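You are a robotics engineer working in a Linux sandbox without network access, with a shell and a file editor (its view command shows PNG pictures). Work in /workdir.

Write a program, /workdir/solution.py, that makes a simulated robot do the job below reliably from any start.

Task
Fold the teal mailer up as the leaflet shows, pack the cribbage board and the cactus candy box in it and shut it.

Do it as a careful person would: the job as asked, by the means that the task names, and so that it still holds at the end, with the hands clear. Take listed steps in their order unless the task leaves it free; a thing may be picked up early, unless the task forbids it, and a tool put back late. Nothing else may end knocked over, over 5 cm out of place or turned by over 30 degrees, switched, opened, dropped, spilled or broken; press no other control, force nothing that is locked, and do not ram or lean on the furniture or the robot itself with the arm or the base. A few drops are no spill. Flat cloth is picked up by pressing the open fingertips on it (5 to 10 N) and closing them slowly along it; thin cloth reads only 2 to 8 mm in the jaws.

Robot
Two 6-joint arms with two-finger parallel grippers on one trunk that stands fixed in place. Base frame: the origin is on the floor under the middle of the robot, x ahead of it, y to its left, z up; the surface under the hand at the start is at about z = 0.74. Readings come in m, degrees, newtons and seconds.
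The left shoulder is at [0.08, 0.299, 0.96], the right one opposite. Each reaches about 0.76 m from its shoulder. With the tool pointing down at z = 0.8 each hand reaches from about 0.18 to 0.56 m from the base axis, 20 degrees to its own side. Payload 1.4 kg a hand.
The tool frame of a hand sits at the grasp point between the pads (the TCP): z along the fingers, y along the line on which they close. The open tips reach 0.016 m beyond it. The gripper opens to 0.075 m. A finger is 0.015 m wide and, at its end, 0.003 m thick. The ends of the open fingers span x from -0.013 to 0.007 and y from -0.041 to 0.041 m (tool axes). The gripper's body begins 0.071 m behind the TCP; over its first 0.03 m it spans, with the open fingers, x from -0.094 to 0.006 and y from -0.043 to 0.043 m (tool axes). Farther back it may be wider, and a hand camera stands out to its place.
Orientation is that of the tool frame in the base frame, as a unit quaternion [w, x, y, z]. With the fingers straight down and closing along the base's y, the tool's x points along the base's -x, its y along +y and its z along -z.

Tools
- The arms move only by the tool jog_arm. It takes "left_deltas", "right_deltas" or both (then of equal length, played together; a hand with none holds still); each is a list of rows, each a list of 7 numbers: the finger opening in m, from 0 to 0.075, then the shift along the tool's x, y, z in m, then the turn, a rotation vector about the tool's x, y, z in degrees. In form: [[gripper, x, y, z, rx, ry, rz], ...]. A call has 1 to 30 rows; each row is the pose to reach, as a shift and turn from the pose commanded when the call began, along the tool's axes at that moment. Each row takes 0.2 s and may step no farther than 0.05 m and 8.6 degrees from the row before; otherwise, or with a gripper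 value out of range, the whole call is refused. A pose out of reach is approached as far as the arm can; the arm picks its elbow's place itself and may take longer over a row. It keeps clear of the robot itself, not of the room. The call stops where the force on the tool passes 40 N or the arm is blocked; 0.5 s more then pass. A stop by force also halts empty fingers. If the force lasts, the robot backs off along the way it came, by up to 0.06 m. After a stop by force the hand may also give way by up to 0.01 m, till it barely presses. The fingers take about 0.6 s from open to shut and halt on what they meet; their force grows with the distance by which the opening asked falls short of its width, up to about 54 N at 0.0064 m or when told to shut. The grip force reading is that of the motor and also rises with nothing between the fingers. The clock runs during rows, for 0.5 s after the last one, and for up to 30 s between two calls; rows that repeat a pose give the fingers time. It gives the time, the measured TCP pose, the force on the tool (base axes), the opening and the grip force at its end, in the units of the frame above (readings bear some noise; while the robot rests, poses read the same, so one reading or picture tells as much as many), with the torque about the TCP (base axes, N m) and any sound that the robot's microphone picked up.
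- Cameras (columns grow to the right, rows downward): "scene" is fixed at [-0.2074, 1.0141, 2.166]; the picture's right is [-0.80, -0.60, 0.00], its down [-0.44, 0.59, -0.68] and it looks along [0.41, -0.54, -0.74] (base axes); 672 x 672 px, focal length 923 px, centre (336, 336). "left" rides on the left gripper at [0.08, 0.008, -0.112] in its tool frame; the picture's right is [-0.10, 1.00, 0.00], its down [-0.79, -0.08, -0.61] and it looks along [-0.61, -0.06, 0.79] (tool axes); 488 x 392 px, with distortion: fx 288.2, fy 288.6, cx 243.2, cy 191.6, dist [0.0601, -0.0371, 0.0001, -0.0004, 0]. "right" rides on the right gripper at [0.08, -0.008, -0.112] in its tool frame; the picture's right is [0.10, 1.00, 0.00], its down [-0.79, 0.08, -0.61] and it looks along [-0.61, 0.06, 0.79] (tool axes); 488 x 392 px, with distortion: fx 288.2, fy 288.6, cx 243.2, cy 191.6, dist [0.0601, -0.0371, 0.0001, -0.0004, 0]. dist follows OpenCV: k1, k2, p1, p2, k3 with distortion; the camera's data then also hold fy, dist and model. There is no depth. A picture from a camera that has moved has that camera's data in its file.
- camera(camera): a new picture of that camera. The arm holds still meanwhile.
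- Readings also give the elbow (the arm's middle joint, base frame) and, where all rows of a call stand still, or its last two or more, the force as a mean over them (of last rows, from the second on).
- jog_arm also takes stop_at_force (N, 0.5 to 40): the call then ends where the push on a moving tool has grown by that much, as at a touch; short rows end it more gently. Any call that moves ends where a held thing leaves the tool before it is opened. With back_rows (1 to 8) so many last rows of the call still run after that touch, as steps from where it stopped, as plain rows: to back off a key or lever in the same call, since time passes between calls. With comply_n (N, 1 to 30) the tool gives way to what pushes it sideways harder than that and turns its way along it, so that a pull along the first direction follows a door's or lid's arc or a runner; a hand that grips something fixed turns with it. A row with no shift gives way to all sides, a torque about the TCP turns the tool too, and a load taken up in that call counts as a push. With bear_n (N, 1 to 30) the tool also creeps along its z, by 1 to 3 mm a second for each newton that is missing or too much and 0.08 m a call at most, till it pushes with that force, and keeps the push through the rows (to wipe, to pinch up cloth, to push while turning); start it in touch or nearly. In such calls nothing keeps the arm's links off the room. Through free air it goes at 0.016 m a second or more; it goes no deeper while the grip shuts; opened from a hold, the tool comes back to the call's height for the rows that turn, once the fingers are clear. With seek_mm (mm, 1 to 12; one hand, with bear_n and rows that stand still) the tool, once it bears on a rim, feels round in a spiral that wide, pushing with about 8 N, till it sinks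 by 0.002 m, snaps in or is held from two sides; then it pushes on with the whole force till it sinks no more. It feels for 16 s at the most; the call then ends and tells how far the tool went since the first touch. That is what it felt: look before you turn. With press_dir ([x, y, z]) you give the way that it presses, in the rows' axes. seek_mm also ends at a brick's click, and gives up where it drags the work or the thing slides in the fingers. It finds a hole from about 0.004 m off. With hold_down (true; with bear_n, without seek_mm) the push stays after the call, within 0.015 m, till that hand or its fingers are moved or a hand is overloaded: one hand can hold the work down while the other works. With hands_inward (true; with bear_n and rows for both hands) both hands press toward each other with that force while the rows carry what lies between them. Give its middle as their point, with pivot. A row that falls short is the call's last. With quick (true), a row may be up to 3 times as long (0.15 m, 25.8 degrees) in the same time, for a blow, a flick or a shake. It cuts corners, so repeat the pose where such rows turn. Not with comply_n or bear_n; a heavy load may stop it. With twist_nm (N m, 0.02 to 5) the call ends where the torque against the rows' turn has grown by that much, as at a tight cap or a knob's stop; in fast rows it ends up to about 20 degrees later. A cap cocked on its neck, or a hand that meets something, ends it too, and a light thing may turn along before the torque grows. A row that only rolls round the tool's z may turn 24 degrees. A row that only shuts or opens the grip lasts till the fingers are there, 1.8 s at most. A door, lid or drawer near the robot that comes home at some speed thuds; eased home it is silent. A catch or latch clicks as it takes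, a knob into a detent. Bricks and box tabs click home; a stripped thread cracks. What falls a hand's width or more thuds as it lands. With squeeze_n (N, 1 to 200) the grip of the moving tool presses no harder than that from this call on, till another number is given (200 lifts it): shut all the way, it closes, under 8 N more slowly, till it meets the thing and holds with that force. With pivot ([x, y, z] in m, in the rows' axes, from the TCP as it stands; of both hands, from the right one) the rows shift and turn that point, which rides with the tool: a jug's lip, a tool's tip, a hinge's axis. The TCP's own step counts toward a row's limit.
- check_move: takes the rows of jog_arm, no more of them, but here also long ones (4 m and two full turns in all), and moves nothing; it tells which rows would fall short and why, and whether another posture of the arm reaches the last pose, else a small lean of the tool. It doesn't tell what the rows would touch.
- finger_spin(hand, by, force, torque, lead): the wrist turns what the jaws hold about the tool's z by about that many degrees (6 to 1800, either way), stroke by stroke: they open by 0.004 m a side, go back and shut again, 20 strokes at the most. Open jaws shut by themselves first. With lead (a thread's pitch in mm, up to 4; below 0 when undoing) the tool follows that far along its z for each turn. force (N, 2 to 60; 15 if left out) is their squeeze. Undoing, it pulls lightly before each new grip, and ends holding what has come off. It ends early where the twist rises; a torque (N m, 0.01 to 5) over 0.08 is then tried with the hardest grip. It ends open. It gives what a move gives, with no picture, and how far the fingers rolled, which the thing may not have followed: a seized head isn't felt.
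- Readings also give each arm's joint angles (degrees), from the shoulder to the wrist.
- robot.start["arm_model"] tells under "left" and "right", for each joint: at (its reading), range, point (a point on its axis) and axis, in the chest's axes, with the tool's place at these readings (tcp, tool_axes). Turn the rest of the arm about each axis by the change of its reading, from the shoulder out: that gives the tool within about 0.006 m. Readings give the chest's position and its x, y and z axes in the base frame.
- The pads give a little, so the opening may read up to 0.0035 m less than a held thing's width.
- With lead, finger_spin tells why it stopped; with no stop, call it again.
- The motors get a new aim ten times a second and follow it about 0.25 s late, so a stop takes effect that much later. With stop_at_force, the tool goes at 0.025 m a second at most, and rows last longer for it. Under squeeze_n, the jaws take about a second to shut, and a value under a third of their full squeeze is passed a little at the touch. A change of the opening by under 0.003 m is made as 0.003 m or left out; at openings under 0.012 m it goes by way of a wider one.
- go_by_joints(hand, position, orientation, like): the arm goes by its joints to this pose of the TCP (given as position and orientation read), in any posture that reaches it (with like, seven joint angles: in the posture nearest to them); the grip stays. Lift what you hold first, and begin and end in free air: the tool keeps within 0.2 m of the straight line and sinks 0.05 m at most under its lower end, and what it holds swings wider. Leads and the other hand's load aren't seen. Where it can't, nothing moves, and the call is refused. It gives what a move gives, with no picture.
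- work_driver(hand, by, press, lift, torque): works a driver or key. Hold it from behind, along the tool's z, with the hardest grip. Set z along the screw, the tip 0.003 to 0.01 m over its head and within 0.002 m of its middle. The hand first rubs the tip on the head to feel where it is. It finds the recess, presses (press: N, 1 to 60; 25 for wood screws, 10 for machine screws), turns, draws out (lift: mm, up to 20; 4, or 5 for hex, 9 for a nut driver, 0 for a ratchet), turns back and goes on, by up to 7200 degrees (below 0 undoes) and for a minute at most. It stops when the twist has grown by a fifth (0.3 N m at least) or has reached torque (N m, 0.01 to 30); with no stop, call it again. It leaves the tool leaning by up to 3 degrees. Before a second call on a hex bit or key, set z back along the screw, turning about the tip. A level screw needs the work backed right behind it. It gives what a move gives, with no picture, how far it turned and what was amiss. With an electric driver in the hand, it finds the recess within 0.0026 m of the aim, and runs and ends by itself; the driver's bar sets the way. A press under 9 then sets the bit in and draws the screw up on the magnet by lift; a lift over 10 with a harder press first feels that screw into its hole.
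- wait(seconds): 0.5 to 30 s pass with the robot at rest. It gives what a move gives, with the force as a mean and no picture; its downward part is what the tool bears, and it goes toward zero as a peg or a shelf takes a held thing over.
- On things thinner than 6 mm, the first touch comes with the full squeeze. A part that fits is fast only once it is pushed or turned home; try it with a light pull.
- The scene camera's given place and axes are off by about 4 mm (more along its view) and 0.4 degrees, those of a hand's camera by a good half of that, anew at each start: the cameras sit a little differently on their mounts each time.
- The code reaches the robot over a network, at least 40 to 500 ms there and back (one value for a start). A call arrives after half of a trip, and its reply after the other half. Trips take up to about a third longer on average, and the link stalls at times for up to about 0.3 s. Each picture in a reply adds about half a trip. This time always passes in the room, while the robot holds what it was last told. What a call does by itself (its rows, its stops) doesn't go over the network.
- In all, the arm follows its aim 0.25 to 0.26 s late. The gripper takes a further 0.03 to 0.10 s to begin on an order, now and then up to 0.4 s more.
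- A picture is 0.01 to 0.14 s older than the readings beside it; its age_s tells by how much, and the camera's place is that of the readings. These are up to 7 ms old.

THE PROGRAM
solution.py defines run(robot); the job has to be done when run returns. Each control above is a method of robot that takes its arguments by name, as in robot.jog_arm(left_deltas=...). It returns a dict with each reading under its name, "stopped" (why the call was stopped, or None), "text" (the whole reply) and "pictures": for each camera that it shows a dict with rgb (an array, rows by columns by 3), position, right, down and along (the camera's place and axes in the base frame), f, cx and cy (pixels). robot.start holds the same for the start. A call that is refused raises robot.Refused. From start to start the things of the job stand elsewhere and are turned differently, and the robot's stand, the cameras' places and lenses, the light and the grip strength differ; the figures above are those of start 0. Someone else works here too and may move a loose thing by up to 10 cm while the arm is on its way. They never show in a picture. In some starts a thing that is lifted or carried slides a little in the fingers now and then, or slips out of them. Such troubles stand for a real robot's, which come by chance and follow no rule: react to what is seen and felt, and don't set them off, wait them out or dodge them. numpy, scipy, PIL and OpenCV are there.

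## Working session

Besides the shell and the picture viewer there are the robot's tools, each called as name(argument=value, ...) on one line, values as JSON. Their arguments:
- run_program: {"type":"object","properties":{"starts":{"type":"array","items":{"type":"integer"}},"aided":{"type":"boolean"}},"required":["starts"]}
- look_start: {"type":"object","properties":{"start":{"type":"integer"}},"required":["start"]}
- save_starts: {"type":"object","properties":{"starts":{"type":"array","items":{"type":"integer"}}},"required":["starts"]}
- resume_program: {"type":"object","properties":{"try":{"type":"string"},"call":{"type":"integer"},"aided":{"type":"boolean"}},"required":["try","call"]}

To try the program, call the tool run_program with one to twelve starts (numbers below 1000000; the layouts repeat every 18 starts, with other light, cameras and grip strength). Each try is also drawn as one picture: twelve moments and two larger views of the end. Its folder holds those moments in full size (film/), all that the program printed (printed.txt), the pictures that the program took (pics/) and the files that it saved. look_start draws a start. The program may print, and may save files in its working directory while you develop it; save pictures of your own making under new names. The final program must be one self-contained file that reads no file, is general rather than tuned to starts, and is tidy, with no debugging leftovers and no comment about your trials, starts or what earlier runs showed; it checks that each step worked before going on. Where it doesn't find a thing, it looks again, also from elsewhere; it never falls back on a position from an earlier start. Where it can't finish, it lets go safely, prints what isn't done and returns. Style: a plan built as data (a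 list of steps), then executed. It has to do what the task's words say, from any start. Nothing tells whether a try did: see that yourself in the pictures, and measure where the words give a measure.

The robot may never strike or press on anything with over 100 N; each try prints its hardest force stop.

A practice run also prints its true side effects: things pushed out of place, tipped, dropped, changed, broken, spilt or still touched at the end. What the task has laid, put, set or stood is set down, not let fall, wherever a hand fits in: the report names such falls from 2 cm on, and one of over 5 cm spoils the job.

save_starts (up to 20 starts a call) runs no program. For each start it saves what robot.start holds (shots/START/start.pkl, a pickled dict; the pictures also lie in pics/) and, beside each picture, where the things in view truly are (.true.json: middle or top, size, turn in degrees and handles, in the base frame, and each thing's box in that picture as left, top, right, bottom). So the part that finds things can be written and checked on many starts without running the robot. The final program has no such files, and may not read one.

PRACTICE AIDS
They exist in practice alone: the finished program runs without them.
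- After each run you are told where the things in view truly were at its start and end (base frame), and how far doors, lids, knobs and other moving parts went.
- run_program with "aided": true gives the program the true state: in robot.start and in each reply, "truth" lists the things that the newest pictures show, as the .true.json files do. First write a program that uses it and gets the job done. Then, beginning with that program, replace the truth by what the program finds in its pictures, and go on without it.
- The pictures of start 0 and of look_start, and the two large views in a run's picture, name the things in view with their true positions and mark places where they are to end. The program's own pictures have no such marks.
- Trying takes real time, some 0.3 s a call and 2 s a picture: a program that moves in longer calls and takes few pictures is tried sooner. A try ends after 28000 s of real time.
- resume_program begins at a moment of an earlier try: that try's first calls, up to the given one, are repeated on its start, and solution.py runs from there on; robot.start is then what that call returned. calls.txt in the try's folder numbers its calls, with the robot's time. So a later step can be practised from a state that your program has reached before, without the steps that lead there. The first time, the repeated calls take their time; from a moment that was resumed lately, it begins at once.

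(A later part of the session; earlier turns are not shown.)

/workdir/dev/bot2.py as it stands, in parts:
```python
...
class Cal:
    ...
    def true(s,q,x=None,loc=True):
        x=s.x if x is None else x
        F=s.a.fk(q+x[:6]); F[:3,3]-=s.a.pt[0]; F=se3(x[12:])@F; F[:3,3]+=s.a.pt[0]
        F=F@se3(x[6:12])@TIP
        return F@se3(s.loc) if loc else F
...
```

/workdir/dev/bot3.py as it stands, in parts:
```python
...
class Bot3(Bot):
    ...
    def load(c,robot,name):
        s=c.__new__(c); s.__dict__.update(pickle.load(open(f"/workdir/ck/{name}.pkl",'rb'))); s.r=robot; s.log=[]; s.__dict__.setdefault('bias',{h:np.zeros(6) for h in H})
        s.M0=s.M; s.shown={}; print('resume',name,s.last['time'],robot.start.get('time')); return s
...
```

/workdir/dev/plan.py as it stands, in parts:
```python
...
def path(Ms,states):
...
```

```bash
cd /workdir; cat dev/kin.py dev/plan.py dev/dry.py dev/hand.py; cat runs/063_start11/printed.txt; tail -15 runs/063_start11/calls.txt
```

```text
import numpy as np
from scipy.spatial.transform import Rotation as Rot
def rv(v): 
    v=np.asarray(v,float); a=np.linalg.norm(v)
    if a<1e-12: return np.eye(3)
    k=v/a; K=np.array([[0,-k[2],k[1]],[k[2],0,-k[0]],[-k[1],k[0],0]])
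    return np.eye(3)+np.sin(a)*K+(1-np.cos(a))*K@K
def logR(R): return Rot.from_matrix(R).as_rotvec()
def Rx(d): return rv([np.radians(d),0,0])
def Ry(d): return rv([0,np.radians(d),0])
def Rz(d): return rv([0,0,np.radians(d)])
def T(R=None,p=(0,0,0)):
    M=np.eye(4)
    if R is not None: M[:3,:3]=R
    M[:3,3]=p; return M
def inv(M): return T(M[:3,:3].T,-M[:3,:3].T@M[:3,3])
def q2R(q): return Rot.from_quat([q[1],q[2],q[3],q[0]]).as_matrix()
def R2q(R):
    q=Rot.from_matrix(R).as_quat(); return [float(q[3]),float(q[0]),float(q[1]),float(q[2])]
DOWN=np.diag([-1.,1,-1])
def tool(z,x):
    z=np.array(z,float); z/=np.linalg.norm(z); x=np.array(x,float); x-=z*(x@z); x/=np.linalg.norm(x)
    return np.c_[x,np.cross(z,x),z]
IDX=[0,1,3,4,5,6]
class Arm:
    def __init__(s,start,hand):
        m=start['arm_model'][hand]; c=np.array(start['chest position'])
        s.q0=np.radians(np.array(m['at'])[IDX]); s.lim=np.radians(np.array(m['range'])[IDX])
        s.pt=np.array(m['point'])[IDX]+c; a=np.array(m['axis'])[IDX]; s.ax=a/np.linalg.norm(a,axis=1)[:,None]
        R=np.array(m['tool_axes']).T; u,_,v=np.linalg.svd(R)
        s.T0=T(u@v,np.array(m['tcp'])+c)
    def fk(s,q,full=False):
        M=np.eye(4); P=[];A=[]
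        for i in range(6):
            P.append(M[:3,:3]@s.pt[i]+M[:3,3]); A.append(M[:3,:3]@s.ax[i])
            R=rv(s.ax[i]*(q[i]-s.q0[i])); M=M@T(R,s.pt[i]-R@s.pt[i])
        M=M@s.T0
        if not full: return M
        P=np.array(P);A=np.array(A)
        J=np.r_[np.cross(A,M[:3,3]-P).T,A.T]
        return M,J,P
    def ik(s,G,q=None,n=60,margin=0):
        if q is None: q=s.seed(G)
        q=np.array(q,float); W=np.array([1,1,1,.2,.2,.2])
        lo=s.lim[:,0]+np.radians(margin);hi=s.lim[:,1]-np.radians(margin)
        for i in range(n):
            M,J,_=s.fk(q,True)
            e=np.r_[G[:3,3]-M[:3,3],logR(G[:3,:3]@M[:3,:3].T)]*W
            if np.linalg.norm(e)<1e-5: break
            J=J*W[:,None]
            d=np.linalg.solve(J.T@J+1e-5*np.eye(6),J.T@e)
            d*=min(1,0.4/np.abs(d).max())
            q=np.clip(q+d,lo,hi)
        return q,np.linalg.norm(e)
    def seed(s,G):
        w=G[:3,3]-0.17*G[:3,2]-s.pt[0]; a=np.arctan2(w[1],w[0])*s.ax[0][2]
        return np.r_[a,np.radians([35,90,50,90,0])]
import numpy as np, pickle, cv2
from kin import *; from card import PAN,frames; from hand import *
from scipy.spatial import ConvexHull, cKDTree
from functools import lru_cache
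rad=np.radians; TIP=T(None,[0,0,.016]); H=('left','right')
_st=pickle.load(open('/workdir/shots/0/start.pkl','rb')); ARM={h:Arm(_st,h) for h in H}
KJ=np.array([80,80,80,10,10,10.])
def ori(az,lx=0,ly=0): return rv(rad([-ly,lx,0]))@tool((0,0,-1),(np.cos(rad(az)),np.sin(rad(az)),0))
def pose(p,o,off=(0,0,0)): return T(ori(*o),np.array(p,float)/1000)@T(None,-np.array(off,float)/1000)
def surf(v,step):
    out=[v]
    for t in ConvexHull(v).simplices:
        a,b,c=v[t]; n=int(np.ceil(max(np.linalg.norm(b-a),np.linalg.norm(c-a),np.linalg.norm(c-b))/step))
        i,j=np.meshgrid(np.arange(n+1),np.arange(n+1)); k=i+j<=n; out.append(a+np.outer(i[k],b-a)/n+np.outer(j[k],c-a)/n)
    p=np.concatenate(out); _,i=np.unique(np.round(p/step*1.3),axis=0,return_index=True); return np.r_[v,p[i]]
@lru_cache(None)
def cloud(g,h):
    P=hand_parts(g/1000,h); pts=[surf(v,.004 if k[0]=='f' and k[2] in'01' else .008) for k,v in P.items()]
    return np.concatenate(pts),np.concatenate([[k]*len(p) for k,p in zip(P,pts)])
EDG={}
for n,p in PAN.items():
    e=np.roll(p['poly'],-1,0)-p['poly']; nn=np.c_[e[:,1],-e[:,0]]; nn/=np.linalg.norm(nn,axis=1)[:,None]; EDG[n]=(nn,(p['poly']*nn).sum(1))
def panel_dist(P,F):
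    D=[]
    for n,f in F.items():
        L=(P-f[:3,3])@f[:3,:3]; d2=(L[:,:2]@EDG[n][0].T-EDG[n][1]).max(1); dz=np.abs(L[:,2]-.0015)-.0015
        D.append(np.hypot(np.maximum(d2,0),np.maximum(dz,0))+np.minimum(np.maximum(d2,dz),0))
    D.append(P[:,2]); return np.array(D)
def capsules(h,q):
    M,J,p=ARM[h].fk(q,True); A=J[3:].T; G=M@TIP; up=np.cross(A[2],p[3]-p[2]); up/=np.linalg.norm(up); ln=lambda a,b,r,n:[(*(a+(b-a)*t),r) for t in np.linspace(0,1,n)]
    s=A[4]*np.sign(A[4]@(p[4]-p[5]))
    return np.array(ln(p[1],p[2],.045,6)+ln(p[2]-up*.05,p[3],.04,9)+ln(p[3]-A[3]*.015,p[3]+A[3]*.015,.042,2)+ln(p[4]+s*.015,p[4]+s*.035,.04,2))
def solve(h,G,q=None):
    q1,e=ARM[h].ik(G@inv(TIP),q,n=40)
    if e>1e-3 and q is not None: q1,e=ARM[h].ik(G@inv(TIP),None,n=40)
    return q1,e
def margin(h,q): l=ARM[h].lim; return np.degrees(np.minimum(q-l[:,0],l[:,1]-q))
def stand_dist(P,x0=.475,y0=-.04):
    u=np.array([np.sin(rad(35)),np.cos(rad(35))]); v=P[:,[0,2]]-[x0,.74]; d=np.c_[v@[-u[1],u[0]],v@u-.36,P[:,1]-y0]
    return np.linalg.norm(np.maximum(d,0),axis=1)+np.minimum(d.max(1),0)
def check(M,ang,hands,qs=None):
    """hands: {h:(pose in box frame, gap mm, force in box frame)} -> dict of (value, what)"""
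    F=frames(ang); names=list(F)+['table']; r={}; W={}; qs={} if qs is None else qs
    for h,(G,g,Fo) in hands.items():
        c,lab=cloud(int(g),h); P=c@G[:3,:3].T+G[:3,3]; far=np.linalg.norm(c,axis=1) if g<10 else -c[:,2]
        D=panel_dist(P,F)*1000; k=far>.012 if not np.any(Fo) or g>10 else far>.024; need=np.minimum(far*1000/60,1)[k]; S=D[:,k]/need; i,j=np.unravel_index(S.argmin(),S.shape)
        r[h[0]+'card']=(S[i,j],f'{lab[k][j]}/{names[i]}'); r[h[0]+'pen']=(np.maximum(10-S.min(0),0).mean(),'')
        q,e=solve(h,M@G,qs.get(h)); qs[h]=q
        Mq,J,_=ARM[h].fk(q,True); Jt=J[:3]+np.cross(J[3:].T,Mq[:3,2]*.016).T; qc=q+Jt.T@(M[:3,:3]@np.array(Fo,float))/KJ
        m=np.minimum(margin(h,q),margin(h,qc)); m[2]=min(m[2],np.degrees(min(q[2],qc[2]))-25); r[h[0]+'joint']=(m.min()-e*1000,f'J{m.argmin()+1}')
        r[h[0]+'flex']=(25-np.degrees(np.abs(qc-q)[3:]).max(),'')
        Gc=ARM[h].fk(qc)@TIP; Pw=np.r_[P@M[:3,:3].T+M[:3,3],(c@Gc[:3,:3].T+Gc[:3,3])[far>.05]][::2]; cap=np.r_[capsules(h,q),capsules(h,qc)]; W[h]=(Pw,cap)
        A=np.r_[np.c_[Pw,np.zeros(len(Pw))],cap[np.r_[6:19,25:38]]]
        r[h[0]+'shelf']=((np.hypot(np.maximum(A[:,0]-.14,0),np.maximum(np.abs(A[:,2]-.87)-.025,0))-A[:,3]).min()*1000,'')
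        r[h[0]+'stand']=((stand_dist(A[:,:3])-A[:,3]).min()*1000,'')
        cb=(cap[6:19,:3]-M[:3,3])@M[:3,:3]; Dc=(panel_dist(cb,F)-cap[6:19,3])*1000; r[h[0]+'arm']=(Dc.min(),names[Dc.min(1).argmin()])
    if len(W)==2:
        (a,ca),(b,cb)=W.values(); ta,tb=cKDTree(a),cKDTree(b)
        d=[ta.query(b,distance_upper_bound=.06)[0].min(),(ta.query(cb[:,:3])[0]-cb[:,3]).min(),(tb.query(ca[:,:3])[0]-ca[:,3]).min(),(np.linalg.norm(ca[:,None,:3]-cb[None,:,:3],axis=2)-ca[:,None,3]-cb[None,:,3]).min()]
        r['hands']=(min(min(d),.06)*1000,['hh','hL-aR','hR-aL','aa'][int(np.argmin(d))])
    return r
WANT=dict(flex=10,card=12,joint=10,shelf=25,arm=20,ands=22,stand=20)
def path(Ms,states):
    worst={}; cost=0
    for M in Ms:
        qs={}
        for k,(ang,hands) in enumerate(states):
            for n,(v,w) in check(M,ang,hands,qs).items():
                if n[1:]=='pen': cost+=v*20; continue
                cost+=max(0,1-v/WANT[n[1:]])**2 if v>-WANT[n[1:]] else 4-v/WANT[n[1:]]
                if n not in worst or v<worst[n][0]: worst[n]=(v,w,k)
    return cost,worst
def report(w): return ' '.join(f'{n}={v:.0f}({t}@{k})' for n,(v,t,k) in w.items() if v<2*WANT[n[1:]])
def optimise(Ms,make,x0,sd,reg=.02,n=250,seed=0):
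    rng=np.random.default_rng(seed); x0=np.array(x0,float); sd=np.array(sd,float)
    f=lambda x:path(Ms,make(x))[0]+reg*(((x-x0)/sd)**2).sum(); x=x0.copy(); c=f(x); s=.6
    for i in range(n):
        y=x+s*sd*rng.normal(size=len(x))*(rng.random(len(x))<.5); d=f(y)
        if d<c: x,c=y,d; s=min(1,s*1.4)
        else: s=max(.08,s*.96)
    x=np.round(x); c,w=path(Ms,make(x)); print(x.astype(int).tolist(),round(c,2),report(w),flush=True); return x
def boxpose(x,y,yaw): return T(Rz(yaw),(x,y,.74))
def at(ang,n,x,y,z=0): return (frames(ang)[n]@[x/1000,y/1000,z/1000,1])[:3]*1000
def draw(M,states,out='/workdir/pics/a.png',views=((0,0),(90,0),(0,89)),sc=.75):
    rows=[]
    for az,el in views:
        V=Rx(el-90)@Rz(-az); row=[]
        for ang,hands in states:
            im=np.full((330,400,3),235,np.uint8); items=[]
            for n,f in frames(ang).items():
                p=PAN[n]['poly']; items.append((np.r_[np.c_[p,0*p[:,0]],np.c_[p,0*p[:,0]+.003]]@f[:3,:3].T+f[:3,3],(150,150,40)))
            for h,(G,g,_) in hands.items():
                col=(90,90,220) if h=='left' else (220,120,90); q,_=solve(h,M@G); Mi=inv(M)
                items+=[(v@G[:3,:3].T+G[:3,3],col) for v in hand_parts(g/1000,h).values()]+[(v@Mi[:3,:3].T+Mi[:3,3],col) for k,v in arm_parts(ARM[h],q).items() if k[0]=='j']
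            for v,col in sorted([(v@V.T,c) for v,c in items],key=lambda t:t[0][:,2].mean()):
                hull=cv2.convexHull(np.c_[200+v[:,0]*1000*sc,(300 if el<45 else 190)-v[:,1]*1000*sc].astype(np.int32)); o=im.copy(); cv2.fillPoly(o,[hull],col); im=cv2.addWeighted(o,.55,im,.45,0); cv2.polylines(im,[hull],True,(30,30,30),1)
            row.append(im)
        rows.append(np.hstack(row))
    cv2.imwrite(out,np.vstack(rows))
def multi(Ms,make,x0s,sd,n=200,reg=.02):
    import os,sys
    for k in(0,1):
        if os.fork()==0:
            for x0 in x0s[k::2]: optimise(Ms,make,x0,sd,reg,n)
    os.wait(); os.wait()
def corner(o,d,gap=0,soft=.15):
    v=ori(*o).T@np.array(d,float); v/=np.linalg.norm(v)
    return np.array([7*np.clip(v[0]/soft,-1,1),(gap/2+3)*np.clip(v[1]/soft,-1,1),0])
def cpose(p,o,d,gap=0): return pose(p,o,corner(o,d,gap))
def report(w): return ' '.join(f'{n}={v:.0f}({t}@{k})' for n,(v,t,k) in w.items() if v<1.4*WANT[n[1:]])
A=np.array
def contact(ang,n,E,u,o,s=15):
    f=frames(ang)[n]; e=at(ang,n,*E); nz=f[:3,2]; a=ori(*o)[:,2]; uu=f[:3,:2]@A(u,float)
    return pose(e+s*(a if a@nz<0 else uu),o,corner(o,nz)),nz
def holder(p,o,F=15): return (cpose(p,o,(0,0,-1)),0,(0,0,-F))
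def pusher(ang,n,E,u,o,s=15,T=3): G,nz=contact(ang,n,E,u,o,s); return (G,0,nz*T)
"""dry-run an op in the box frame, then search the box pose that suits both arms"""
from ops import *
import plan, itertools, os
class Nop:
    def __getattr__(s,k): return lambda *a,**kw:{}
class Dry:
    def __init__(s,ang,**des):
        s.M=np.eye(4); s.ang=dict(ang); s.des=dict(des); s.F={h:np.zeros(3) for h in H}; s.grip={h:.003 for h in H}; s.at={}; s.st=[]; s.r=Nop(); s.w=Nop(); s.tags=[]
    Q=Q
    def tip(s,h): return s.des[h]
    def look(s,*a,**k): pass
    cam=where=note=look
    def show(s,tag,*a,**k): s.tags.append((len(s.st)-1,tag))
    def go(s,left=None,right=None,gl=None,gr=None,Fl=None,Fr=None,**kw):
        way={h:([p] if isinstance(p,np.ndarray) else list(p)) for h,p in (('left',left),('right',right)) if p is not None}
        for i in range(max([len(p) for p in way.values()]+[1])):
            for h,p in way.items(): s.des[h]=p[min(i,len(p)-1)]
            for h,F,g in((L,Fl,gl),(R,Fr,gr)):
                if F is not None: F=A(F,float).reshape(-1,3); s.F[h]=F[min(i,len(F)-1)]
                if g is not None: g=np.atleast_1d(g); s.grip[h]=g[min(i,len(g)-1)]
            s.st.append((dict(s.ang),{h:(G,s.grip[h]*1000,s.F[h]) for h,G in s.des.items()}))
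    def travel(s,**kw): s.go(**kw)
def margins(M,st):
    out={}
    for h in H:
        q=None; last=None; w=(99,'',0)
        for k,(_,hands) in enumerate(st):
            if h not in hands or hands[h][0] is last: continue
            last=hands[h][0]; q,e=plan.solve(h,M@last,q); m=plan.margin(h,q); m[2]=(np.degrees(q[2])-20)/2
            w=min(w,(m.min()-e*1000,f'J{m.argmin()+1}',k))
            if w[0]<-5: break
        out[h]=w
        if w[0]<-5: break
    return out
def search(st,xs=(.34,.37),ys=(-.1,-.05,0,.05,.1),yaws=(-60,-75,-90,-105,-120),top=5,keep=14):
    r=[]
    for p in itertools.product(xs,ys,yaws): m=margins(boxpose(*p),st); r.append((min(v[0] for v in m.values()),p,m))
    r=[t for t in r if t[0]>5]; o=[]
    for v,p,m in r:
        w=plan.path([boxpose(*p)],st[::1 if len(r)<keep else 2])[1]; w={n:v for n,v in w.items() if n[1:] in('shelf','arm','ands','stand')}
        o.append((min(v,*[x[0] for n,x in w.items() if n[1:]!='arm']),p,' '.join(f'{h[0]}{v:.0f}({j}@{k})' for h,(v,j,k) in m.items()),plan.report(w)))
    for t in sorted(o,reverse=True)[:top]: print(*t[1:])
import numpy as np
from kin import *
def boxv(x,y,z): return np.array([(a,b,c) for a in x for b in y for c in z],float)
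def cyl(a,b,r,n=10):
    a=np.array(a,float);b=np.array(b,float); d=(b-a)/np.linalg.norm(b-a); u=np.cross(d,[.3,.5,.8]); u/=np.linalg.norm(u); v=np.cross(d,u)
    ring=r*(np.outer(np.cos(np.arange(n)*2*np.pi/n),u)+np.outer(np.sin(np.arange(n)*2*np.pi/n),v)); return np.r_[a+ring,b+ring]
SEC=[(0,-7,7,3),(-25,-20,7,6),(-50,-48,7,13),(-72,-92,7,26),(-86,-92,7,26)]
def hand_parts(gap,h):
    """convex pieces in the fingertip frame, m"""
    P={}
    for s in(1,-1):
        for k,(a,b) in enumerate(zip(SEC,SEC[1:])):
            P[f"f{'+' if s>0 else '-'}{k}"]=np.concatenate([boxv(c[1:3],(s*gap*500,s*(gap*500+c[3])),c[:1]) for c in(a,b)])
    P['rail']=boxv((-94,6),(-43,43),(-87,-108))
    P['body']=cyl((-44,0,-100),(-44,0,-215),32)
    c=8 if h=='left' else -8
    P['stalk']=cyl((-20,c,-135),(80,c,-135),6,6)
    P['cam']=boxv((66,98),(c-15,c+15),(-122,-152))
    return {k:v/1000 for k,v in P.items()}
def arm_parts(arm,q):
    M,J,p=arm.fk(q,True); A=J[3:].T
    up=np.cross(A[2],p[3]-p[2]); up/=np.linalg.norm(up)
    return dict(upper=cyl(p[1],p[2],.042),elbow=cyl(p[2]-A[2]*.05,p[2]+A[2]*.05,.042),fore=cyl(p[2]-up*.05,p[3],.036),j4=cyl(p[3]-A[3]*.04,p[3]+A[3]*.04,.035),j5=cyl(p[4],p[4]+A[4]*np.sign(A[4]@(p[4]-p[5]))*.055,.036))
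resume k2 363.6 363.7
top |r[83.3 -0.3 68.6] e[-0.4 -0.3 0.6] F[1 1 2] |M[-4 6 2] 1 t0 bw=91 fw=84 rfe=90 riw=108 row=90 rwt=70
F5 |r[82.7 -1.3 67.3] e[-0.9 -1.3 -0.7] F[1 -1 7] |M[-4 6 1] 1 t0 
F10 |r[82.8 -1.9 66.6] e[-0.9 -1.9 -1.4] F[1 0 12] |M[-4 6 1] 1 t0 
F15 |r[83.0 -1.9 66.1] e[-0.7 -1.9 -1.9] F[-0 0 16] |M[-4 6 1] 1 t0 
F20 |r[83.1 -2.8 65.3] e[-0.5 -2.8 -2.7] F[0 -0 22] |M[-4 6 1] 1 t0 
off |r[83.0 -2.5 97.3] e[-0.7 -2.5 -2.7] F[-0 -1 -0] |M[-4 5 1] 1 t0 
time: 380.2
left_position: [0.3955, 0.1682, 0.7886]
left_orientation: [-0.194, -0.683, 0.684, -0.168]
left_wrist_force: [-0.7, -0.4, -0.3]
left_torque: [-0.03, 0.02, -0.01]
left_finger_gap: 0.0022
left_finger_force: 53.1
left_joint angles: [1.9, 35.9, 0.0, 116.2, 29.1, 60.3, 91.5]
left_elbow: [0.2351, 0.2939, 1.174]
right_position: [0.3283, -0.0308, 0.8526]
right_orientation: [0.082, -0.701, 0.705, -0.071]
right_wrist_force: [-0.6, 0.2, -0.1]
right_torque: [0.04, -0.01, -0.04]
right_finger_gap: 0.0
right_finger_force: 39.4
right_joint angles: [53.2, 28.8, 0.0, 99.0, 44.0, 99.4, -37.2]
right_elbow: [0.148, -0.182, 1.1908]
right joints allow a turn about the tool's z of: [160.0, -80.0]
chest position: [0.0001, -0.0001, 0.9599]
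chest axes: [[1.0, 0.0, 0.0], [0.0, 1.0, 0.0], [0.0, 0.0, 1.0]]
ckpt m t 380.2
195 361.3 s jog_arm
196 362.1 s jog_arm
197 363.6 s jog_arm
198 363.7 s camera
199 365.2 s jog_arm
200 366.7 s jog_arm
201 370.1 s jog_arm
202 370.2 s camera
203 371.9 s jog_arm
204 373.4 s jog_arm
205 374.8 s jog_arm
206 376.2 s jog_arm
207 377.7 s jog_arm
208 380.2 s jog_arm
209 380.3 s camera
```

```bash
cd /workdir; python3 -c "
import json
t=json.load(open('shots/11/pics/000_scene.true.json')) if __import__('os').path.exists('shots/11/pics/000_scene.true.json') else None
print(json.dumps(t)[:5000])
"; ls shots/11 shots/11/pics runs/063_start11 runs/063_start11/pics runs/061_start11/pics; grep -l -i "click" runs/*/printed.txt; grep -h '!' runs/*/printed.txt | cut -c1-120 | sort | uniq -c | sort -rn | head -30
```

```text
{"time_s": 0.0, "things": [{"name": "teal mailer", "centre": [0.408, 0.015, 0.741], "size": [0.176, 0.103, 0.003], "yaw": -99.0, "tilt": 0, "foot_top_z": [0.74, 0.743], "box": [290, 230, 366, 299]}, {"name": "cribbage board", "centre": [0.529, 0.264, 0.748], "size": [0.115, 0.042, 0.017], "yaw": 51.0, "tilt": 0, "foot_top_z": [0.74, 0.757]}, {"name": "teal mailer inside", "top": [0.412, 0.014, 0.743], "size": [0.132, 0.076], "yaw": -99.0}, {"name": "cactus candy box", "centre": [0.23, -0.163, 0.749], "size": [0.095, 0.055, 0.019], "yaw": 91.0, "tilt": 0, "foot_top_z": [0.74, 0.759], "box": [248, 327, 300, 384]}, {"name": "teal mailer right front ear", "centre": [0.31, -0.079, 0.741], "handles": [[0.311, -0.096, 0.741]], "moves": "turns", "axis": [-0.99, 0.16, 0.0], "pivot": [0.312, -0.056, 0.741], "now": -0.0, "shut_open": [90.0, 0.0], "box": [279, 298, 316, 322]}, {"name": "teal mailer right outer wall", "centre": [0.389, -0.104, 0.741], "moves": "turns", "axis": [-0.99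, 0.16, 0.0], "pivot": [0.394, -0.073, 0.741], "now": -0.0, "shut_open": [90.0, 0.0], "box": [312, 288, 378, 325]}, {"name": "teal mailer right wall top", "centre": [0.383, -0.138, 0.741], "moves": "turns", "axis": [-0.99, 0.16, 0.0], "pivot": [0.384, -0.135, 0.741], "now": -0.0, "shut_open": [90.0, 0.0], "box": [323, 312, 376, 326]}, {"name": "teal mailer right inner wall", "centre": [0.378, -0.172, 0.741], "handles": [[0.374, -0.195, 0.741]], "moves": "turns", "axis": [-0.99, 0.16, 0.0], "pivot": [0.383, -0.141, 0.741], "now": -0.0, "shut_open": [90.0, 0.0], "box": [324, 314, 386, 352]}, {"name": "teal mailer front wall", "centre": [0.326, 0.028, 0.741], "moves": "turns", "axis": [0.16, 0.99, 0.0], "pivot": [0.357, 0.023, 0.741], "now": 0.0, "shut_open": [90.0, 0.0], "box": [259, 241, 312, 306]}, {"name": "teal mailer right back ear", "centre": [0.471, -0.104, 0.741], "handles": [[0.465, -0.12, 0.741]], "moves": "turns", "axis": [-0.99, 0.16, 0.0], "pivot": [0.477, -0.082, 0.741], "now": 0.0, "shut_open": [90.0, 0.0], "box": [367, 280, 400, 304]}, {"name": "teal mailer back wall", "centre": [0.49, 0.001, 0.741], "moves": "turns", "axis": [-0.16, -0.99, 0.0], "pivot": [0.459, 0.007, 0.741], "now": -0.0, "shut_open": [90.0, 0.0], "box": [340, 225, 398, 287]}, {"name": "teal mailer left front ear", "centre": [0.344, 0.134, 0.741], "handles": [[0.351, 0.15, 0.741]], "moves": "turns", "axis": [0.99, -0.16, 0.0], "pivot": [0.339, 0.112, 0.741], "now": -0.0, "shut_open": [90.0, 0.0], "box": [259, 227, 289, 246]}, {"name": "teal mailer right lid wing", "centre": [0.554, -0.11, 0.741], "handles": [[0.56, -0.134, 0.741]], "moves": "turns", "axis": [-0.99, 0.16, 0.0], "pivot": [0.556, -0.087, 0.741], "now": 0.0, "shut_open": [90.0, 0.0], "box": [397, 268, 444, 293]}, {"name": "teal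 mailer left outer wall", "centre": [0.427, 0.133, 0.741], "moves": "turns", "axis": [0.99, -0.16, 0.0], "pivot": [0.422, 0.102, 0.741], "now": -0.0, "shut_open": [90.0, 0.0], "box": [282, 217, 339, 240]}, {"name": "teal mailer lid", "centre": [0.57, -0.011, 0.741], "moves": "turns", "axis": [-0.16, -0.99, 0.0], "pivot": [0.521, -0.003, 0.741], "now": -0.0, "shut_open": [90.0, 0.0], "box": [371, 219, 445, 278]}, {"name": "teal mailer left back ear", "centre": [0.505, 0.108, 0.741], "handles": [[0.504, 0.125, 0.741]], "moves": "turns", "axis": [0.99, -0.16, 0.0], "pivot": [0.504, 0.085, 0.741], "now": 0.0, "shut_open": [90.0, 0.0], "box": [336, 213, 368, 231]}]}
runs/061_start11/pics:
162_scene.json
162_scene.png
165_left.json
165_left.png
170_left.json
170_left.png
173_right.json
173_right.png
175_right.json
175_right.png
180_right.json
180_right.png
189_right.json
189_right.png
191_right.json
191_right.png
195_right.json
195_right.png
203_right.json
203_right.png
209_scene.json
209_scene.png
211_left.json
211_left.png
217_right.json
217_right.png
220_right.json
220_right.png
226_right.json
226_right.png
230_right.json
230_right.png
234_right.json
234_right.png
240_left.json
240_left.png

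runs/063_start11:
calls.txt
film
film.png
pics
printed.txt
solution.py

runs/063_start11/pics:
242_left.json
242_left.png
246_right.json
246_right.png
253_right.json
253_right.png

shots/11:
pics
start.pkl

shots/11/pics:
000_left.json
000_left.png
000_left.true.json
000_right.json
000_right.png
000_right.true.json
000_scene.json
000_scene.png
000_scene.true.json
     14    ! {'left hand out of reach, approached as far as the arm can': 'row 1 (row 1: joint 4 at its end (1 is at the shoulde
      9    ! {'stops so far': '1, the hardest at 40 N'}
      8    ! {'left hand out of reach, approached as far as the arm can': 'row 1 (row 1: the arm would meet the other arm; short
      5    ! {'left hand out of reach, approached as far as the arm can': "row 1 (row 1: the arm would meet the robot's body; sh
      3    ! {'stopped in row 6 (right hand)': 'the held thing left the tool; the commanded pose is now the measured one'}
      2    ! {'stopped in row 3 (right hand)': 'the held thing left the tool; the commanded pose is now the measured one'}
      2    ! {'left hand out of reach, approached as far as the arm can': 'row 4 (row 4: joint 6 at its end (1 is at the shoulde
      2    ! {'left hand out of reach, approached as far as the arm can': 'row 2 (row 2: joint 6 at its end (1 is at the shoulde
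      1    ! {'the right forearm leant on something, up to 13 N': '', 'stopped in row 3 (right hand)': 'the arm was blocked; the
      1    ! {'the left forearm leant on something, up to 9 N': '', 'stopped in row 1 (left hand)': 'the force on the tool passe
      1    ! {'the left forearm leant on something, up to 5 N': ''}
      1    ! {'the left forearm leant on something, up to 11 N': '', 'stopped in row 2 (right hand)': 'the arm was blocked (hand
      1    ! {'stops so far': '1, the hardest at 40 N', 'stopped in row 5 (left hand)': 'the force on the tool passed its limit 
      1    ! {'stopped in row 9 (right hand)': 'the arm was blocked; the commanded pose is now the measured one'}
      1    ! {'stopped in row 5 (right hand)': 'the arm was blocked (hand on something outside); the commanded pose is now the m
      1    ! {'stopped in row 5 (left hand)': 'the force on the tool passed its limit at 40 N (the readings are from after the s
      1    ! {'stopped in row 4 (right hand)': 'the held thing left the tool; the commanded pose is now the measured one'}
      1    ! {'stopped in row 4 (left hand)': "the force on the tool passed its limit at 50 N (the readings are from after the s
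      1    ! {'stopped in row 3 (right hand)': 'the arm was blocked (hand on something outside); the commanded pose is now the m
      1    ! {'stopped in row 3 (left hand)': "the force on the tool passed its limit at 43 N (the readings are from after the s
      1    ! {'stopped in row 2 (right hand)': 'the held thing left the tool; the commanded pose is now the measured one'}
      1    ! {'stopped in row 2 (right hand)': 'the force on the tool passed its limit at 40 N (the readings are from after the 
      1    ! {'stopped in row 2 (right hand)': 'the arm was blocked (hand on something outside); the commanded pose is now the m
      1    ! {'stopped in row 19 (left hand)': "the force on the tool passed its limit at 41 N (the readings are from after the 
      1    ! {'stopped in row 18 (left hand)': "the force on the tool passed its limit at 46 N (the readings are from after the 
      1    ! {'stopped in row 1 (left hand)': 'the force on the tool passed its limit at 40 N (the readings are from after the s
      1    ! {'right hand out of reach, approached as far as the arm can': "row 3 (row 3: the arm would meet the robot's body; s
      1    ! {'right hand out of reach, approached as far as the arm can': "row 2 (row 2: the arm would meet the robot's body; s
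      1    ! {'left hand out of reach, approached as far as the arm can': 'row 8 (row 8: joint 4 at its end (1 is at the shoulde
      1    ! {'left hand out of reach, approached as far as the arm can': 'row 4 (row 4: the arm would meet the other arm; short
```

```bash
cd /workdir; cat runs/061_start11/printed.txt | tail -32; python3 - <<'E'
import cv2,numpy as np
a=[cv2.resize(cv2.imread(f'runs/063_start11/pics/{n}.png'),None,fx=1.4,fy=1.4,interpolation=cv2.INTER_CUBIC) for n in('242_left','246_right')]
cv2.imwrite('pics/m.png',np.hstack(a))
E
```

```text
rfe100 |r[86.7 -17.7 20.6] e[-0.1 -2.6 0.2] F[1 -1 -0] |M[-4 1 2] 1 t0 rfe=97
rfe148 |r[58.2 -27.1 24.7] e[-0.9 -1.9 2.2] F[0 -0 0] |M[-4 1 1] 1 t0 rfe=151
held |r[57.9 -27.4 24.7] e[-1.2 -2.3 2.2] F[1 -0 -0] |M[-4 -0 1] 1 t0 
free |r[135.3 -28.6 84.5] e[-0.6 0.2 2.0] F[-0 -0 -0] |M[-4 -0 1] 1 t0 rfe=89
carried |l[-52.9 -57.5 31.7] e[-2.6 -3.2 -1.7] F[1 -0 2] g2.2/53 |M[2 -6 1] -0 t0 
  look24 r 285/318 chi6 [-3.3 10.0 -1.4] 
ckpt j2 t 325.1
  look25 l 99/126 chi2 [1.4 2.1 -0.3] 
at |l[-106.7 63.8 36.1] e[2.3 0.2 -0.3] F[-1 1 0] g30.2/0 |M[1 -6 1] -1 t0 fw=84
grasp |l[-106.7 63.8 36.0] e[2.3 0.2 -0.4] F[-1 1 1] g2.2/53 |M[1 -6 2] -1 t0 
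moved |l[-109.2 48.8 36.8] e[-0.2 -2.0 -1.8] F[0 1 3] g2.2/53 |M[-1 -6 2] -0 t0 bw=90
  look26 r 295/345 chi8 [1.3 10.9 -0.0] 
tilt |l[-115.8 58.7 39.2] e[-2.5 3.9 3.4] F[1 -1 1] g2.2/53 |M[-2 6 14] 4 t6 lbe=-3 low=3 lwt=2
under |r[199.9 -10.9 5.2] e[2.9 -2.9 1.2] F[1 1 -1] |M[-2 7 14] 4 t6 
down |l[-111.5 57.5 36.5] e[-2.8 2.6 -2.1] F[-2 1 6] g2.2/53 |M[-1 6 2] 4 t0 low=1 riw=5 row=10 rwt=6
w30 |r[175.2 -11.6 58.7] e[-1.2 -3.6 -1.6] F[1 0 -1] |M[-2 5 2] 3 t1 bw=92 riw=9 row=28 rwt=10
w60 |r[128.8 -7.9 97.7] e[-1.1 0.1 -0.4] F[2 1 -1] |M[-2 4 3] 2 t1 lbe=-1 rbe=88 riw=5 row=63 rwt=6
w90 |r[73.3 -6.4 103.2] e[-0.2 1.6 -1.8] F[1 0 0] |M[-6 -2 2] -2 t0 lbe=3 riw=6 row=90 rwt=8
open |r[65.2 -1.1 106.2] e[-5.5 1.9 1.6] F[0 -1 2] g50.1/0 |M[-10 -7 1] -5 t0 lbe=7 riw=12 rwt=14
psi70 |r[45.5 -0.1 88.0] e[-5.2 2.9 2.5] F[2 -1 3] g50.1/0 |M[-10 -7 1] -5 t0 rwt=49
psi90 |r[41.2 1.3 75.8] e[-5.3 4.3 3.5] F[1 -1 2] g50.1/0 |M[-10 -7 1] -5 t0 rwt=69
z40 |r[81.9 2.8 44.7] e[-8.6 5.8 4.7] F[1 -0 1] g50.1/0 |M[-10 -7 1] -5 t0 rwt=91
z28 |r[82.3 2.4 32.3] e[-8.2 5.4 4.3] F[1 -1 2] g50.1/1 |M[-10 -7 1] -5 t0 riw=34 rlw=-4
z20 |r[82.6 0.8 22.3] e[-7.9 3.8 2.3] F[1 -0 1] g50.1/1 |M[-10 -7 1] -5 t0 riw=44 rwt=94
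g34 |r[66.3 0.8 22.0] e[-7.2 3.8 2.0] F[-2 1 -0] g33.9/1 |M[-10 -7 1] -5 t0 riw=58 rlw=-2
   ! {'stopped in row 6 (right hand)': 'the held thing left the tool; the commanded pose is now the measured one'}
g18 |r[80.9 -2.6 21.0] e[-0.6 0.4 1.0] F[-0 1 -1] g18.2/0 |M[-5 -0 2] -0 t0 lbe=1 riw=109 rwt=70
g13 |r[83.7 -5.7 18.9] e[-0.3 -2.7 -1.1] F[-1 1 1] g13.2/0 |M[-5 -0 2] -0 t0 
ckpt k2 t 363.6
g9 |r[83.3 -5.6 18.8] e[-0.7 -2.6 -1.2] F[-1 0 1] g9.2/6 |M[-4 -0 2] -0 t0 
g5 |r[83.4 -5.5 18.8] e[-0.6 -2.5 -1.2] F[-2 1 1] g8.7/32 |M[-4 -0 2] -0 t0 
g25 |r[83.5 -5.6 18.8] e[-0.5 -2.6 -1.2] F[-1 2 0] g24.6/0 |M[-4 -0 2] -0 t0 
```

View /workdir/pics/m.png

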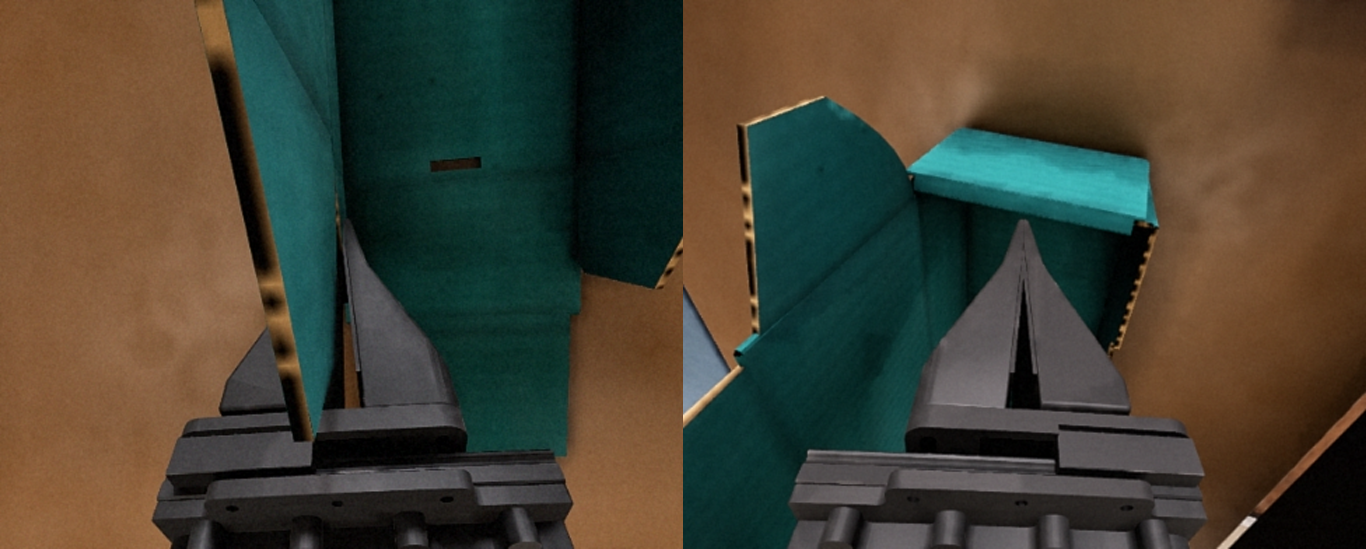

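```bash
cd /workdir; sed -n 190,199p runs/061_start11/calls.txt; cat > solution.py <<'E'
def run(robot):
    print([l for l in robot.start['text'].split('\n') if not l.startswith(('left_','right_','chest'))])
    print([(t['name'][12:],t['now']) for t in robot.start.get('truth',[]) if 'now' in t and 'right' in t['name']])
E
```

```text
190 354.4 s jog_arm
191 355.7 s jog_arm
192 356.9 s jog_arm
193 357.0 s camera
194 359.2 s jog_arm
195 361.3 s jog_arm
196 362.1 s jog_arm
197 363.6 s jog_arm
198 363.7 s camera
199 365.4 s jog_arm
```

resume_program(try="061_start11", call=195, aided=true)

```text
start 11: the program ran to its end; ended at 361 s after 0 calls; force stops 0; side effects: prize box left back ear is still touched; prize box right side is still touched; picture: runs/064_start11/film.png
truly, at the start (base frame, m): teal mailer middle [0.408, 0.015, 0.741], turned -99.0 degrees; cribbage board middle [0.529, 0.264, 0.748], turned 51.0 degrees; teal mailer inside top [0.412, 0.014, 0.743], turned -99.0 degrees; cactus candy box middle [0.23, -0.163, 0.749], turned 91.0 degrees; teal mailer right front ear middle [0.31, -0.079, 0.741], turned to -0.0 degrees (shut 90.0, open 0.0); teal mailer right outer wall middle [0.389, -0.104, 0.741], turned to -0.0 degrees (shut 90.0, open 0.0); teal mailer right wall top middle [0.383, -0.138, 0.741], turned to -0.0 degrees (shut 90.0, open 0.0); teal mailer right inner wall middle [0.378, -0.172, 0.741], turned to -0.0 degrees (shut 90.0, open 0.0); teal mailer front wall middle [0.326, 0.028, 0.741], turned to 0.0 degrees (shut 90.0, open 0.0); teal mailer right back ear middle [0.471, -0.104, 0.741], turned to 0.0 degrees (shut 90.0, open 0.0); teal mailer back wall middle [0.49, 0.001, 0.741], turned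 to -0.0 degrees (shut 90.0, open 0.0); teal mailer left front ear middle [0.344, 0.134, 0.741], turned to -0.0 degrees (shut 90.0, open 0.0); teal mailer right lid wing middle [0.554, -0.11, 0.741], turned to 0.0 degrees (shut 90.0, open 0.0); teal mailer left outer wall middle [0.427, 0.133, 0.741], turned to -0.0 degrees (shut 90.0, open 0.0); teal mailer lid middle [0.57, -0.011, 0.741], turned to -0.0 degrees (shut 90.0, open 0.0); teal mailer left back ear middle [0.505, 0.108, 0.741], turned to 0.0 degrees (shut 90.0, open 0.0)
truly, at the end (base frame, m): teal mailer middle [0.345, 0.055, 0.742], turned -90.0 degrees; teal mailer inside top [0.349, 0.055, 0.743], turned -90.0 degrees; cactus candy box middle [0.23, -0.163, 0.749], turned 91.0 degrees; teal mailer right front ear middle [0.313, -0.03, 0.774], turned to 89.5 degrees (shut 90.0, open 0.0); teal mailer right inner wall middle [0.345, -0.027, 0.777], turned to 109.0 degrees (shut 90.0, open 0.0); teal mailer right outer wall middle [0.345, -0.034, 0.774], turned to 89.9 degrees (shut 90.0, open 0.0); teal mailer left back ear middle [0.396, 0.162, 0.772], turned to 1.3 degrees (shut 90.0, open 0.0); teal mailer right wall top middle [0.345, -0.03, 0.806], turned to 69.7 degrees (shut 90.0, open 0.0); teal mailer left lid wing middle [0.396, 0.155, 0.854], turned to 1.2 degrees (shut 90.0, open 0.0); teal mailer left outer wall middle [0.345, 0.175, 0.742], turned to 0.6 degrees (shut 90.0, open 0.0); teal mailer left wall top middle [0.346, 0.209, 0.742], turned to 1.2 degrees (shut 90.0, open 0.0); teal mailer front wall middle [0.29, 0.055, 0.773], turned to 83.9 degrees (shut 90.0, open 0.0); teal mailer left inner wall middle [0.346, 0.243, 0.744], turned to 0.9 degrees (shut 90.0, open 0.0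); teal mailer back wall middle [0.396, 0.055, 0.774], turned to 91.0 degrees (shut 90.0, open 0.0); teal mailer right lid wing middle [0.396, -0.045, 0.855], turned to -1.5 degrees (shut 90.0, open 0.0); teal mailer left front ear middle [0.29, 0.162, 0.771], turned to -1.0 degrees (shut 90.0, open 0.0)
truly, parts that move: teal mailer right front ear turns from 90 (shut) to 0 (open) degrees: -0 at the start, -1.3 to 151.4 on the way, 89.5 at the end; teal mailer right outer wall turns from 90 (shut) to 0 (open) degrees: -0 at the start, -0 to 90.4 on the way, 89.9 at the end; teal mailer right wall top turns from 90 (shut) to 0 (open) degrees: -0 at the start, -0 to 94.5 on the way, 69.7 at the end; teal mailer right inner wall turns from 90 (shut) to 0 (open) degrees: -0 at the start, -0 to 109 on the way, 109 at the end; teal mailer front wall turns from 90 (shut) to 0 (open) degrees: 0 at the start, 0 to 90.7 on the way, 83.9 at the end; teal mailer right back ear turns from 90 (shut) to 0 (open) degrees: 0 at the start, -1.2 to 146.7 on the way, 89.5 at the end; teal mailer back wall turns from 90 (shut) to 0 (open) degrees: -0 at the start, -0 to 92.1 on the way, 91 at the end; teal mailer left front ear turns from 90 (shut) to 0 (open) degrees: -0 at the start, -1.1 to -0 on the way, -1 at the end
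['time: 361.3', "right joints allow a turn about the tool's z of: [70.0, -170.0]", 'stopped in row 6 (right hand): the held thing left the tool; the commanded pose is now the measured one']
[('right front ear', 89.5), ('right inner wall', 109.0), ('right outer wall', 89.9), ('right wall top', 69.7), ('right back ear', 89.5)]
```

```bash
cd /workdir; for r in 055 056 057; do echo == $r; tail -14 runs/${r}_start11/printed.txt | cut -c1-220; done; ls shots/0/pics start0 start0/pics
```

```text
== 055
w90 |r[74.2 0.9 105.2] e[0.7 0.9 0.2] F[1 -1 -0] |M[-8 1 2] 2 t0 rbe=90 rfe=90 row=90
open |r[68.5 7.1 106.7] e[-2.1 2.1 2.1] F[1 0 1] g49.8/0 |M[-8 1 2] 2 t0 riw=12 rwt=14
psi70 |r[48.7 5.4 90.9] e[-1.9 0.4 5.4] F[1 -1 3] g50.1/0 |M[-8 1 2] 2 t0 riw=16 rwt=43
psi90 |r[43.2 5.9 78.3] e[-3.2 0.9 6.0] F[1 -1 2] g50.1/0 |M[-8 1 2] 2 t0 rbe=93 riw=21 rwt=58
z40 |r[88.3 8.8 44.4] e[-2.2 3.8 4.4] F[2 -1 2] g49.8/1 |M[-8 1 2] 2 t0 rbe=95 riw=43 rwt=67
z28 |r[84.8 9.3 31.5] e[-5.7 4.3 3.5] F[1 -1 2] g50.1/0 |M[-8 1 2] 2 t0 rbe=93 riw=59 rwt=70
z20 |r[86.1 8.2 23.1] e[-4.4 3.2 3.1] F[1 -0 2] g50.1/0 |M[-8 1 2] 2 t0 riw=72 rwt=68
g34 |r[68.8 10.0 21.5] e[-4.7 5.0 1.5] F[-1 1 1] g33.6/1 |M[-7 1 2] 2 t0 rbe=90 riw=89 rwt=65
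g18 |r[78.2 6.7 21.0] e[-3.3 1.7 1.0] F[-0 1 1] g17.1/4 |M[-6 -1 2] 2 t0 riw=109 rwt=61
   ! {'stopped in row 3 (right hand)': 'the held thing left the tool; the commanded pose is now the measured one'}
g13 |r[81.4 5.6 21.0] e[-2.6 0.6 1.0] F[-1 1 -0] g12.6/8 |M[-5 -2 2] 1 t0 riw=114
g8 |r[83.6 5.2 20.9] e[-1.9 0.2 0.9] F[-2 -0 0] g9.0/10 riw=120 rwt=59
g5 |r[83.8 5.1 20.9] e[-1.7 0.1 0.9] F[-1 1 0] g8.4/29 
free |r[97.7 -36.2 98.3] e[12.2 -3.2 -3.3] F[1 -0 -1] g30.5/0 |M[-2 -3 2] 1 t1 rbe=82 rfe=87 riw=69 row=52 rwt=36
== 056
resume j 383.9 384.4
  look30 r 301/377 chi3 [1.0 -0.0 0.2] 
   ! {'stopped in row 6 (right hand)': 'the held thing left the tool; the commanded pose is now the measured one'}
   ! {'stopped in row 3 (right hand)': 'the held thing left the tool; the commanded pose is now the measured one'}
ckpt k t 412.8
k |r[81.5 6.0 21.4] e[-2.5 1.0 1.4] F[-1 0 -0] g12.6/8 |M[-5 -2 2] 2 t0 bw=77 fw=90 lbe=85 lfe=90 rbe=90 rfe=90 riw=114 row=90 rwt=60
g8 |r[82.9 5.2 21.3] e[-1.1 0.2 1.3] F[-0 0 0] g9.0/10 |M[-5 -2 2] 1 t0 riw=120
down |r[84.6 2.3 15.6] e[0.6 -2.7 -0.4] F[-1 0 12] g9.0/10 |M[-5 -2 2] 1 t0 
   ! {'right hand out of reach, approached as far as the arm can': "row 3 (row 3: the arm would meet the robot's body; short by 0.01 m and 2.0 degrees)"}
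STOP |l[-50.5 -53.9 30.4] e[-5.6 -5.3 -2.2] F[0 0 0] g2.2/53 |r[85.4 1.1 8.3] e[1.5 -3.9 -3.7] F[-3 1 13] g9.0/11 |M[-5 -2 2] 1 t0 
ABORT
== 057
resume k 412.8 412.9
g17 |r[80.4 4.9 20.8] e[-3.6 -0.1 0.8] F[-2 0 1] g16.8/2 bw=78 fw=90 lbe=85 lfe=90 rbe=89 rfe=90 riw=112 row=90 rwt=59
unhold |r[85.3 0.8 19.3] e[1.3 -4.2 -0.7] F[-2 -0 2] g16.8/2 |M[2 -5 1] -0 t0 fw=86
nudge |l[-69.1 52.6 46.6] e[3.0 -6.2 -1.2] F[-1 1 -0] |r[88.8 -2.1 18.1] e[4.8 -7.1 -1.9] F[-1 0 1] g16.8/1 |M[5 -12 1] 5 t0 llw=2 riw=114
g13 |r[90.0 -3.1 17.8] e[6.0 -8.1 -2.2] F[0 0 2] g12.0/1 |M[4 -14 1] 4 t0 riw=118
down |r[93.7 -5.1 8.3] e[9.7 -10.1 -6.7] F[-1 0 2] g12.0/1 |M[7 -13 1] 4 t0 
   ! {'stopped in row 4 (right hand)': 'the held thing left the tool; the commanded pose is now the measured one'}
g9 |r[91.8 -5.5 8.7] e[7.8 -10.5 -6.3] F[1 -1 2] g8.7/53 |M[5 -12 2] 3 t0 llw=4 riw=120
open |r[93.2 -3.2 8.5] e[9.2 -8.2 -6.5] F[-0 -1 0] g30.0/1 |M[15 -10 1] 3 t0 llw=1 riw=108 rwt=53
free |r[87.5 -29.1 102.9] e[3.5 3.9 1.3] F[1 1 -1] g30.0/1 |M[18 -42 69] 6 t28 fw=80 rwt=51
shots/0/pics:
000_left.json
000_left.png
000_left.true.json
000_right.json
000_right.png
000_right.true.json
000_scene.json
000_scene.png
000_scene.true.json

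start0:
pics

start0/pics:
000_left.json
000_left.png
000_right.json
000_right.png
000_scene.json
000_scene.png
```

```bash
cd /workdir; python3 - <<'E'
import cv2,numpy as np
a=[cv2.resize(cv2.imread(f'runs/061_start11/pics/{n}.png'),None,fx=1.4,fy=1.4,interpolation=cv2.INTER_CUBIC) for n in('217_right','220_right','226_right','234_right')]
cv2.imwrite('pics/m.png',np.vstack([np.hstack(a[:2]),np.hstack(a[2:])]))
E
```

```text
(no output)
```

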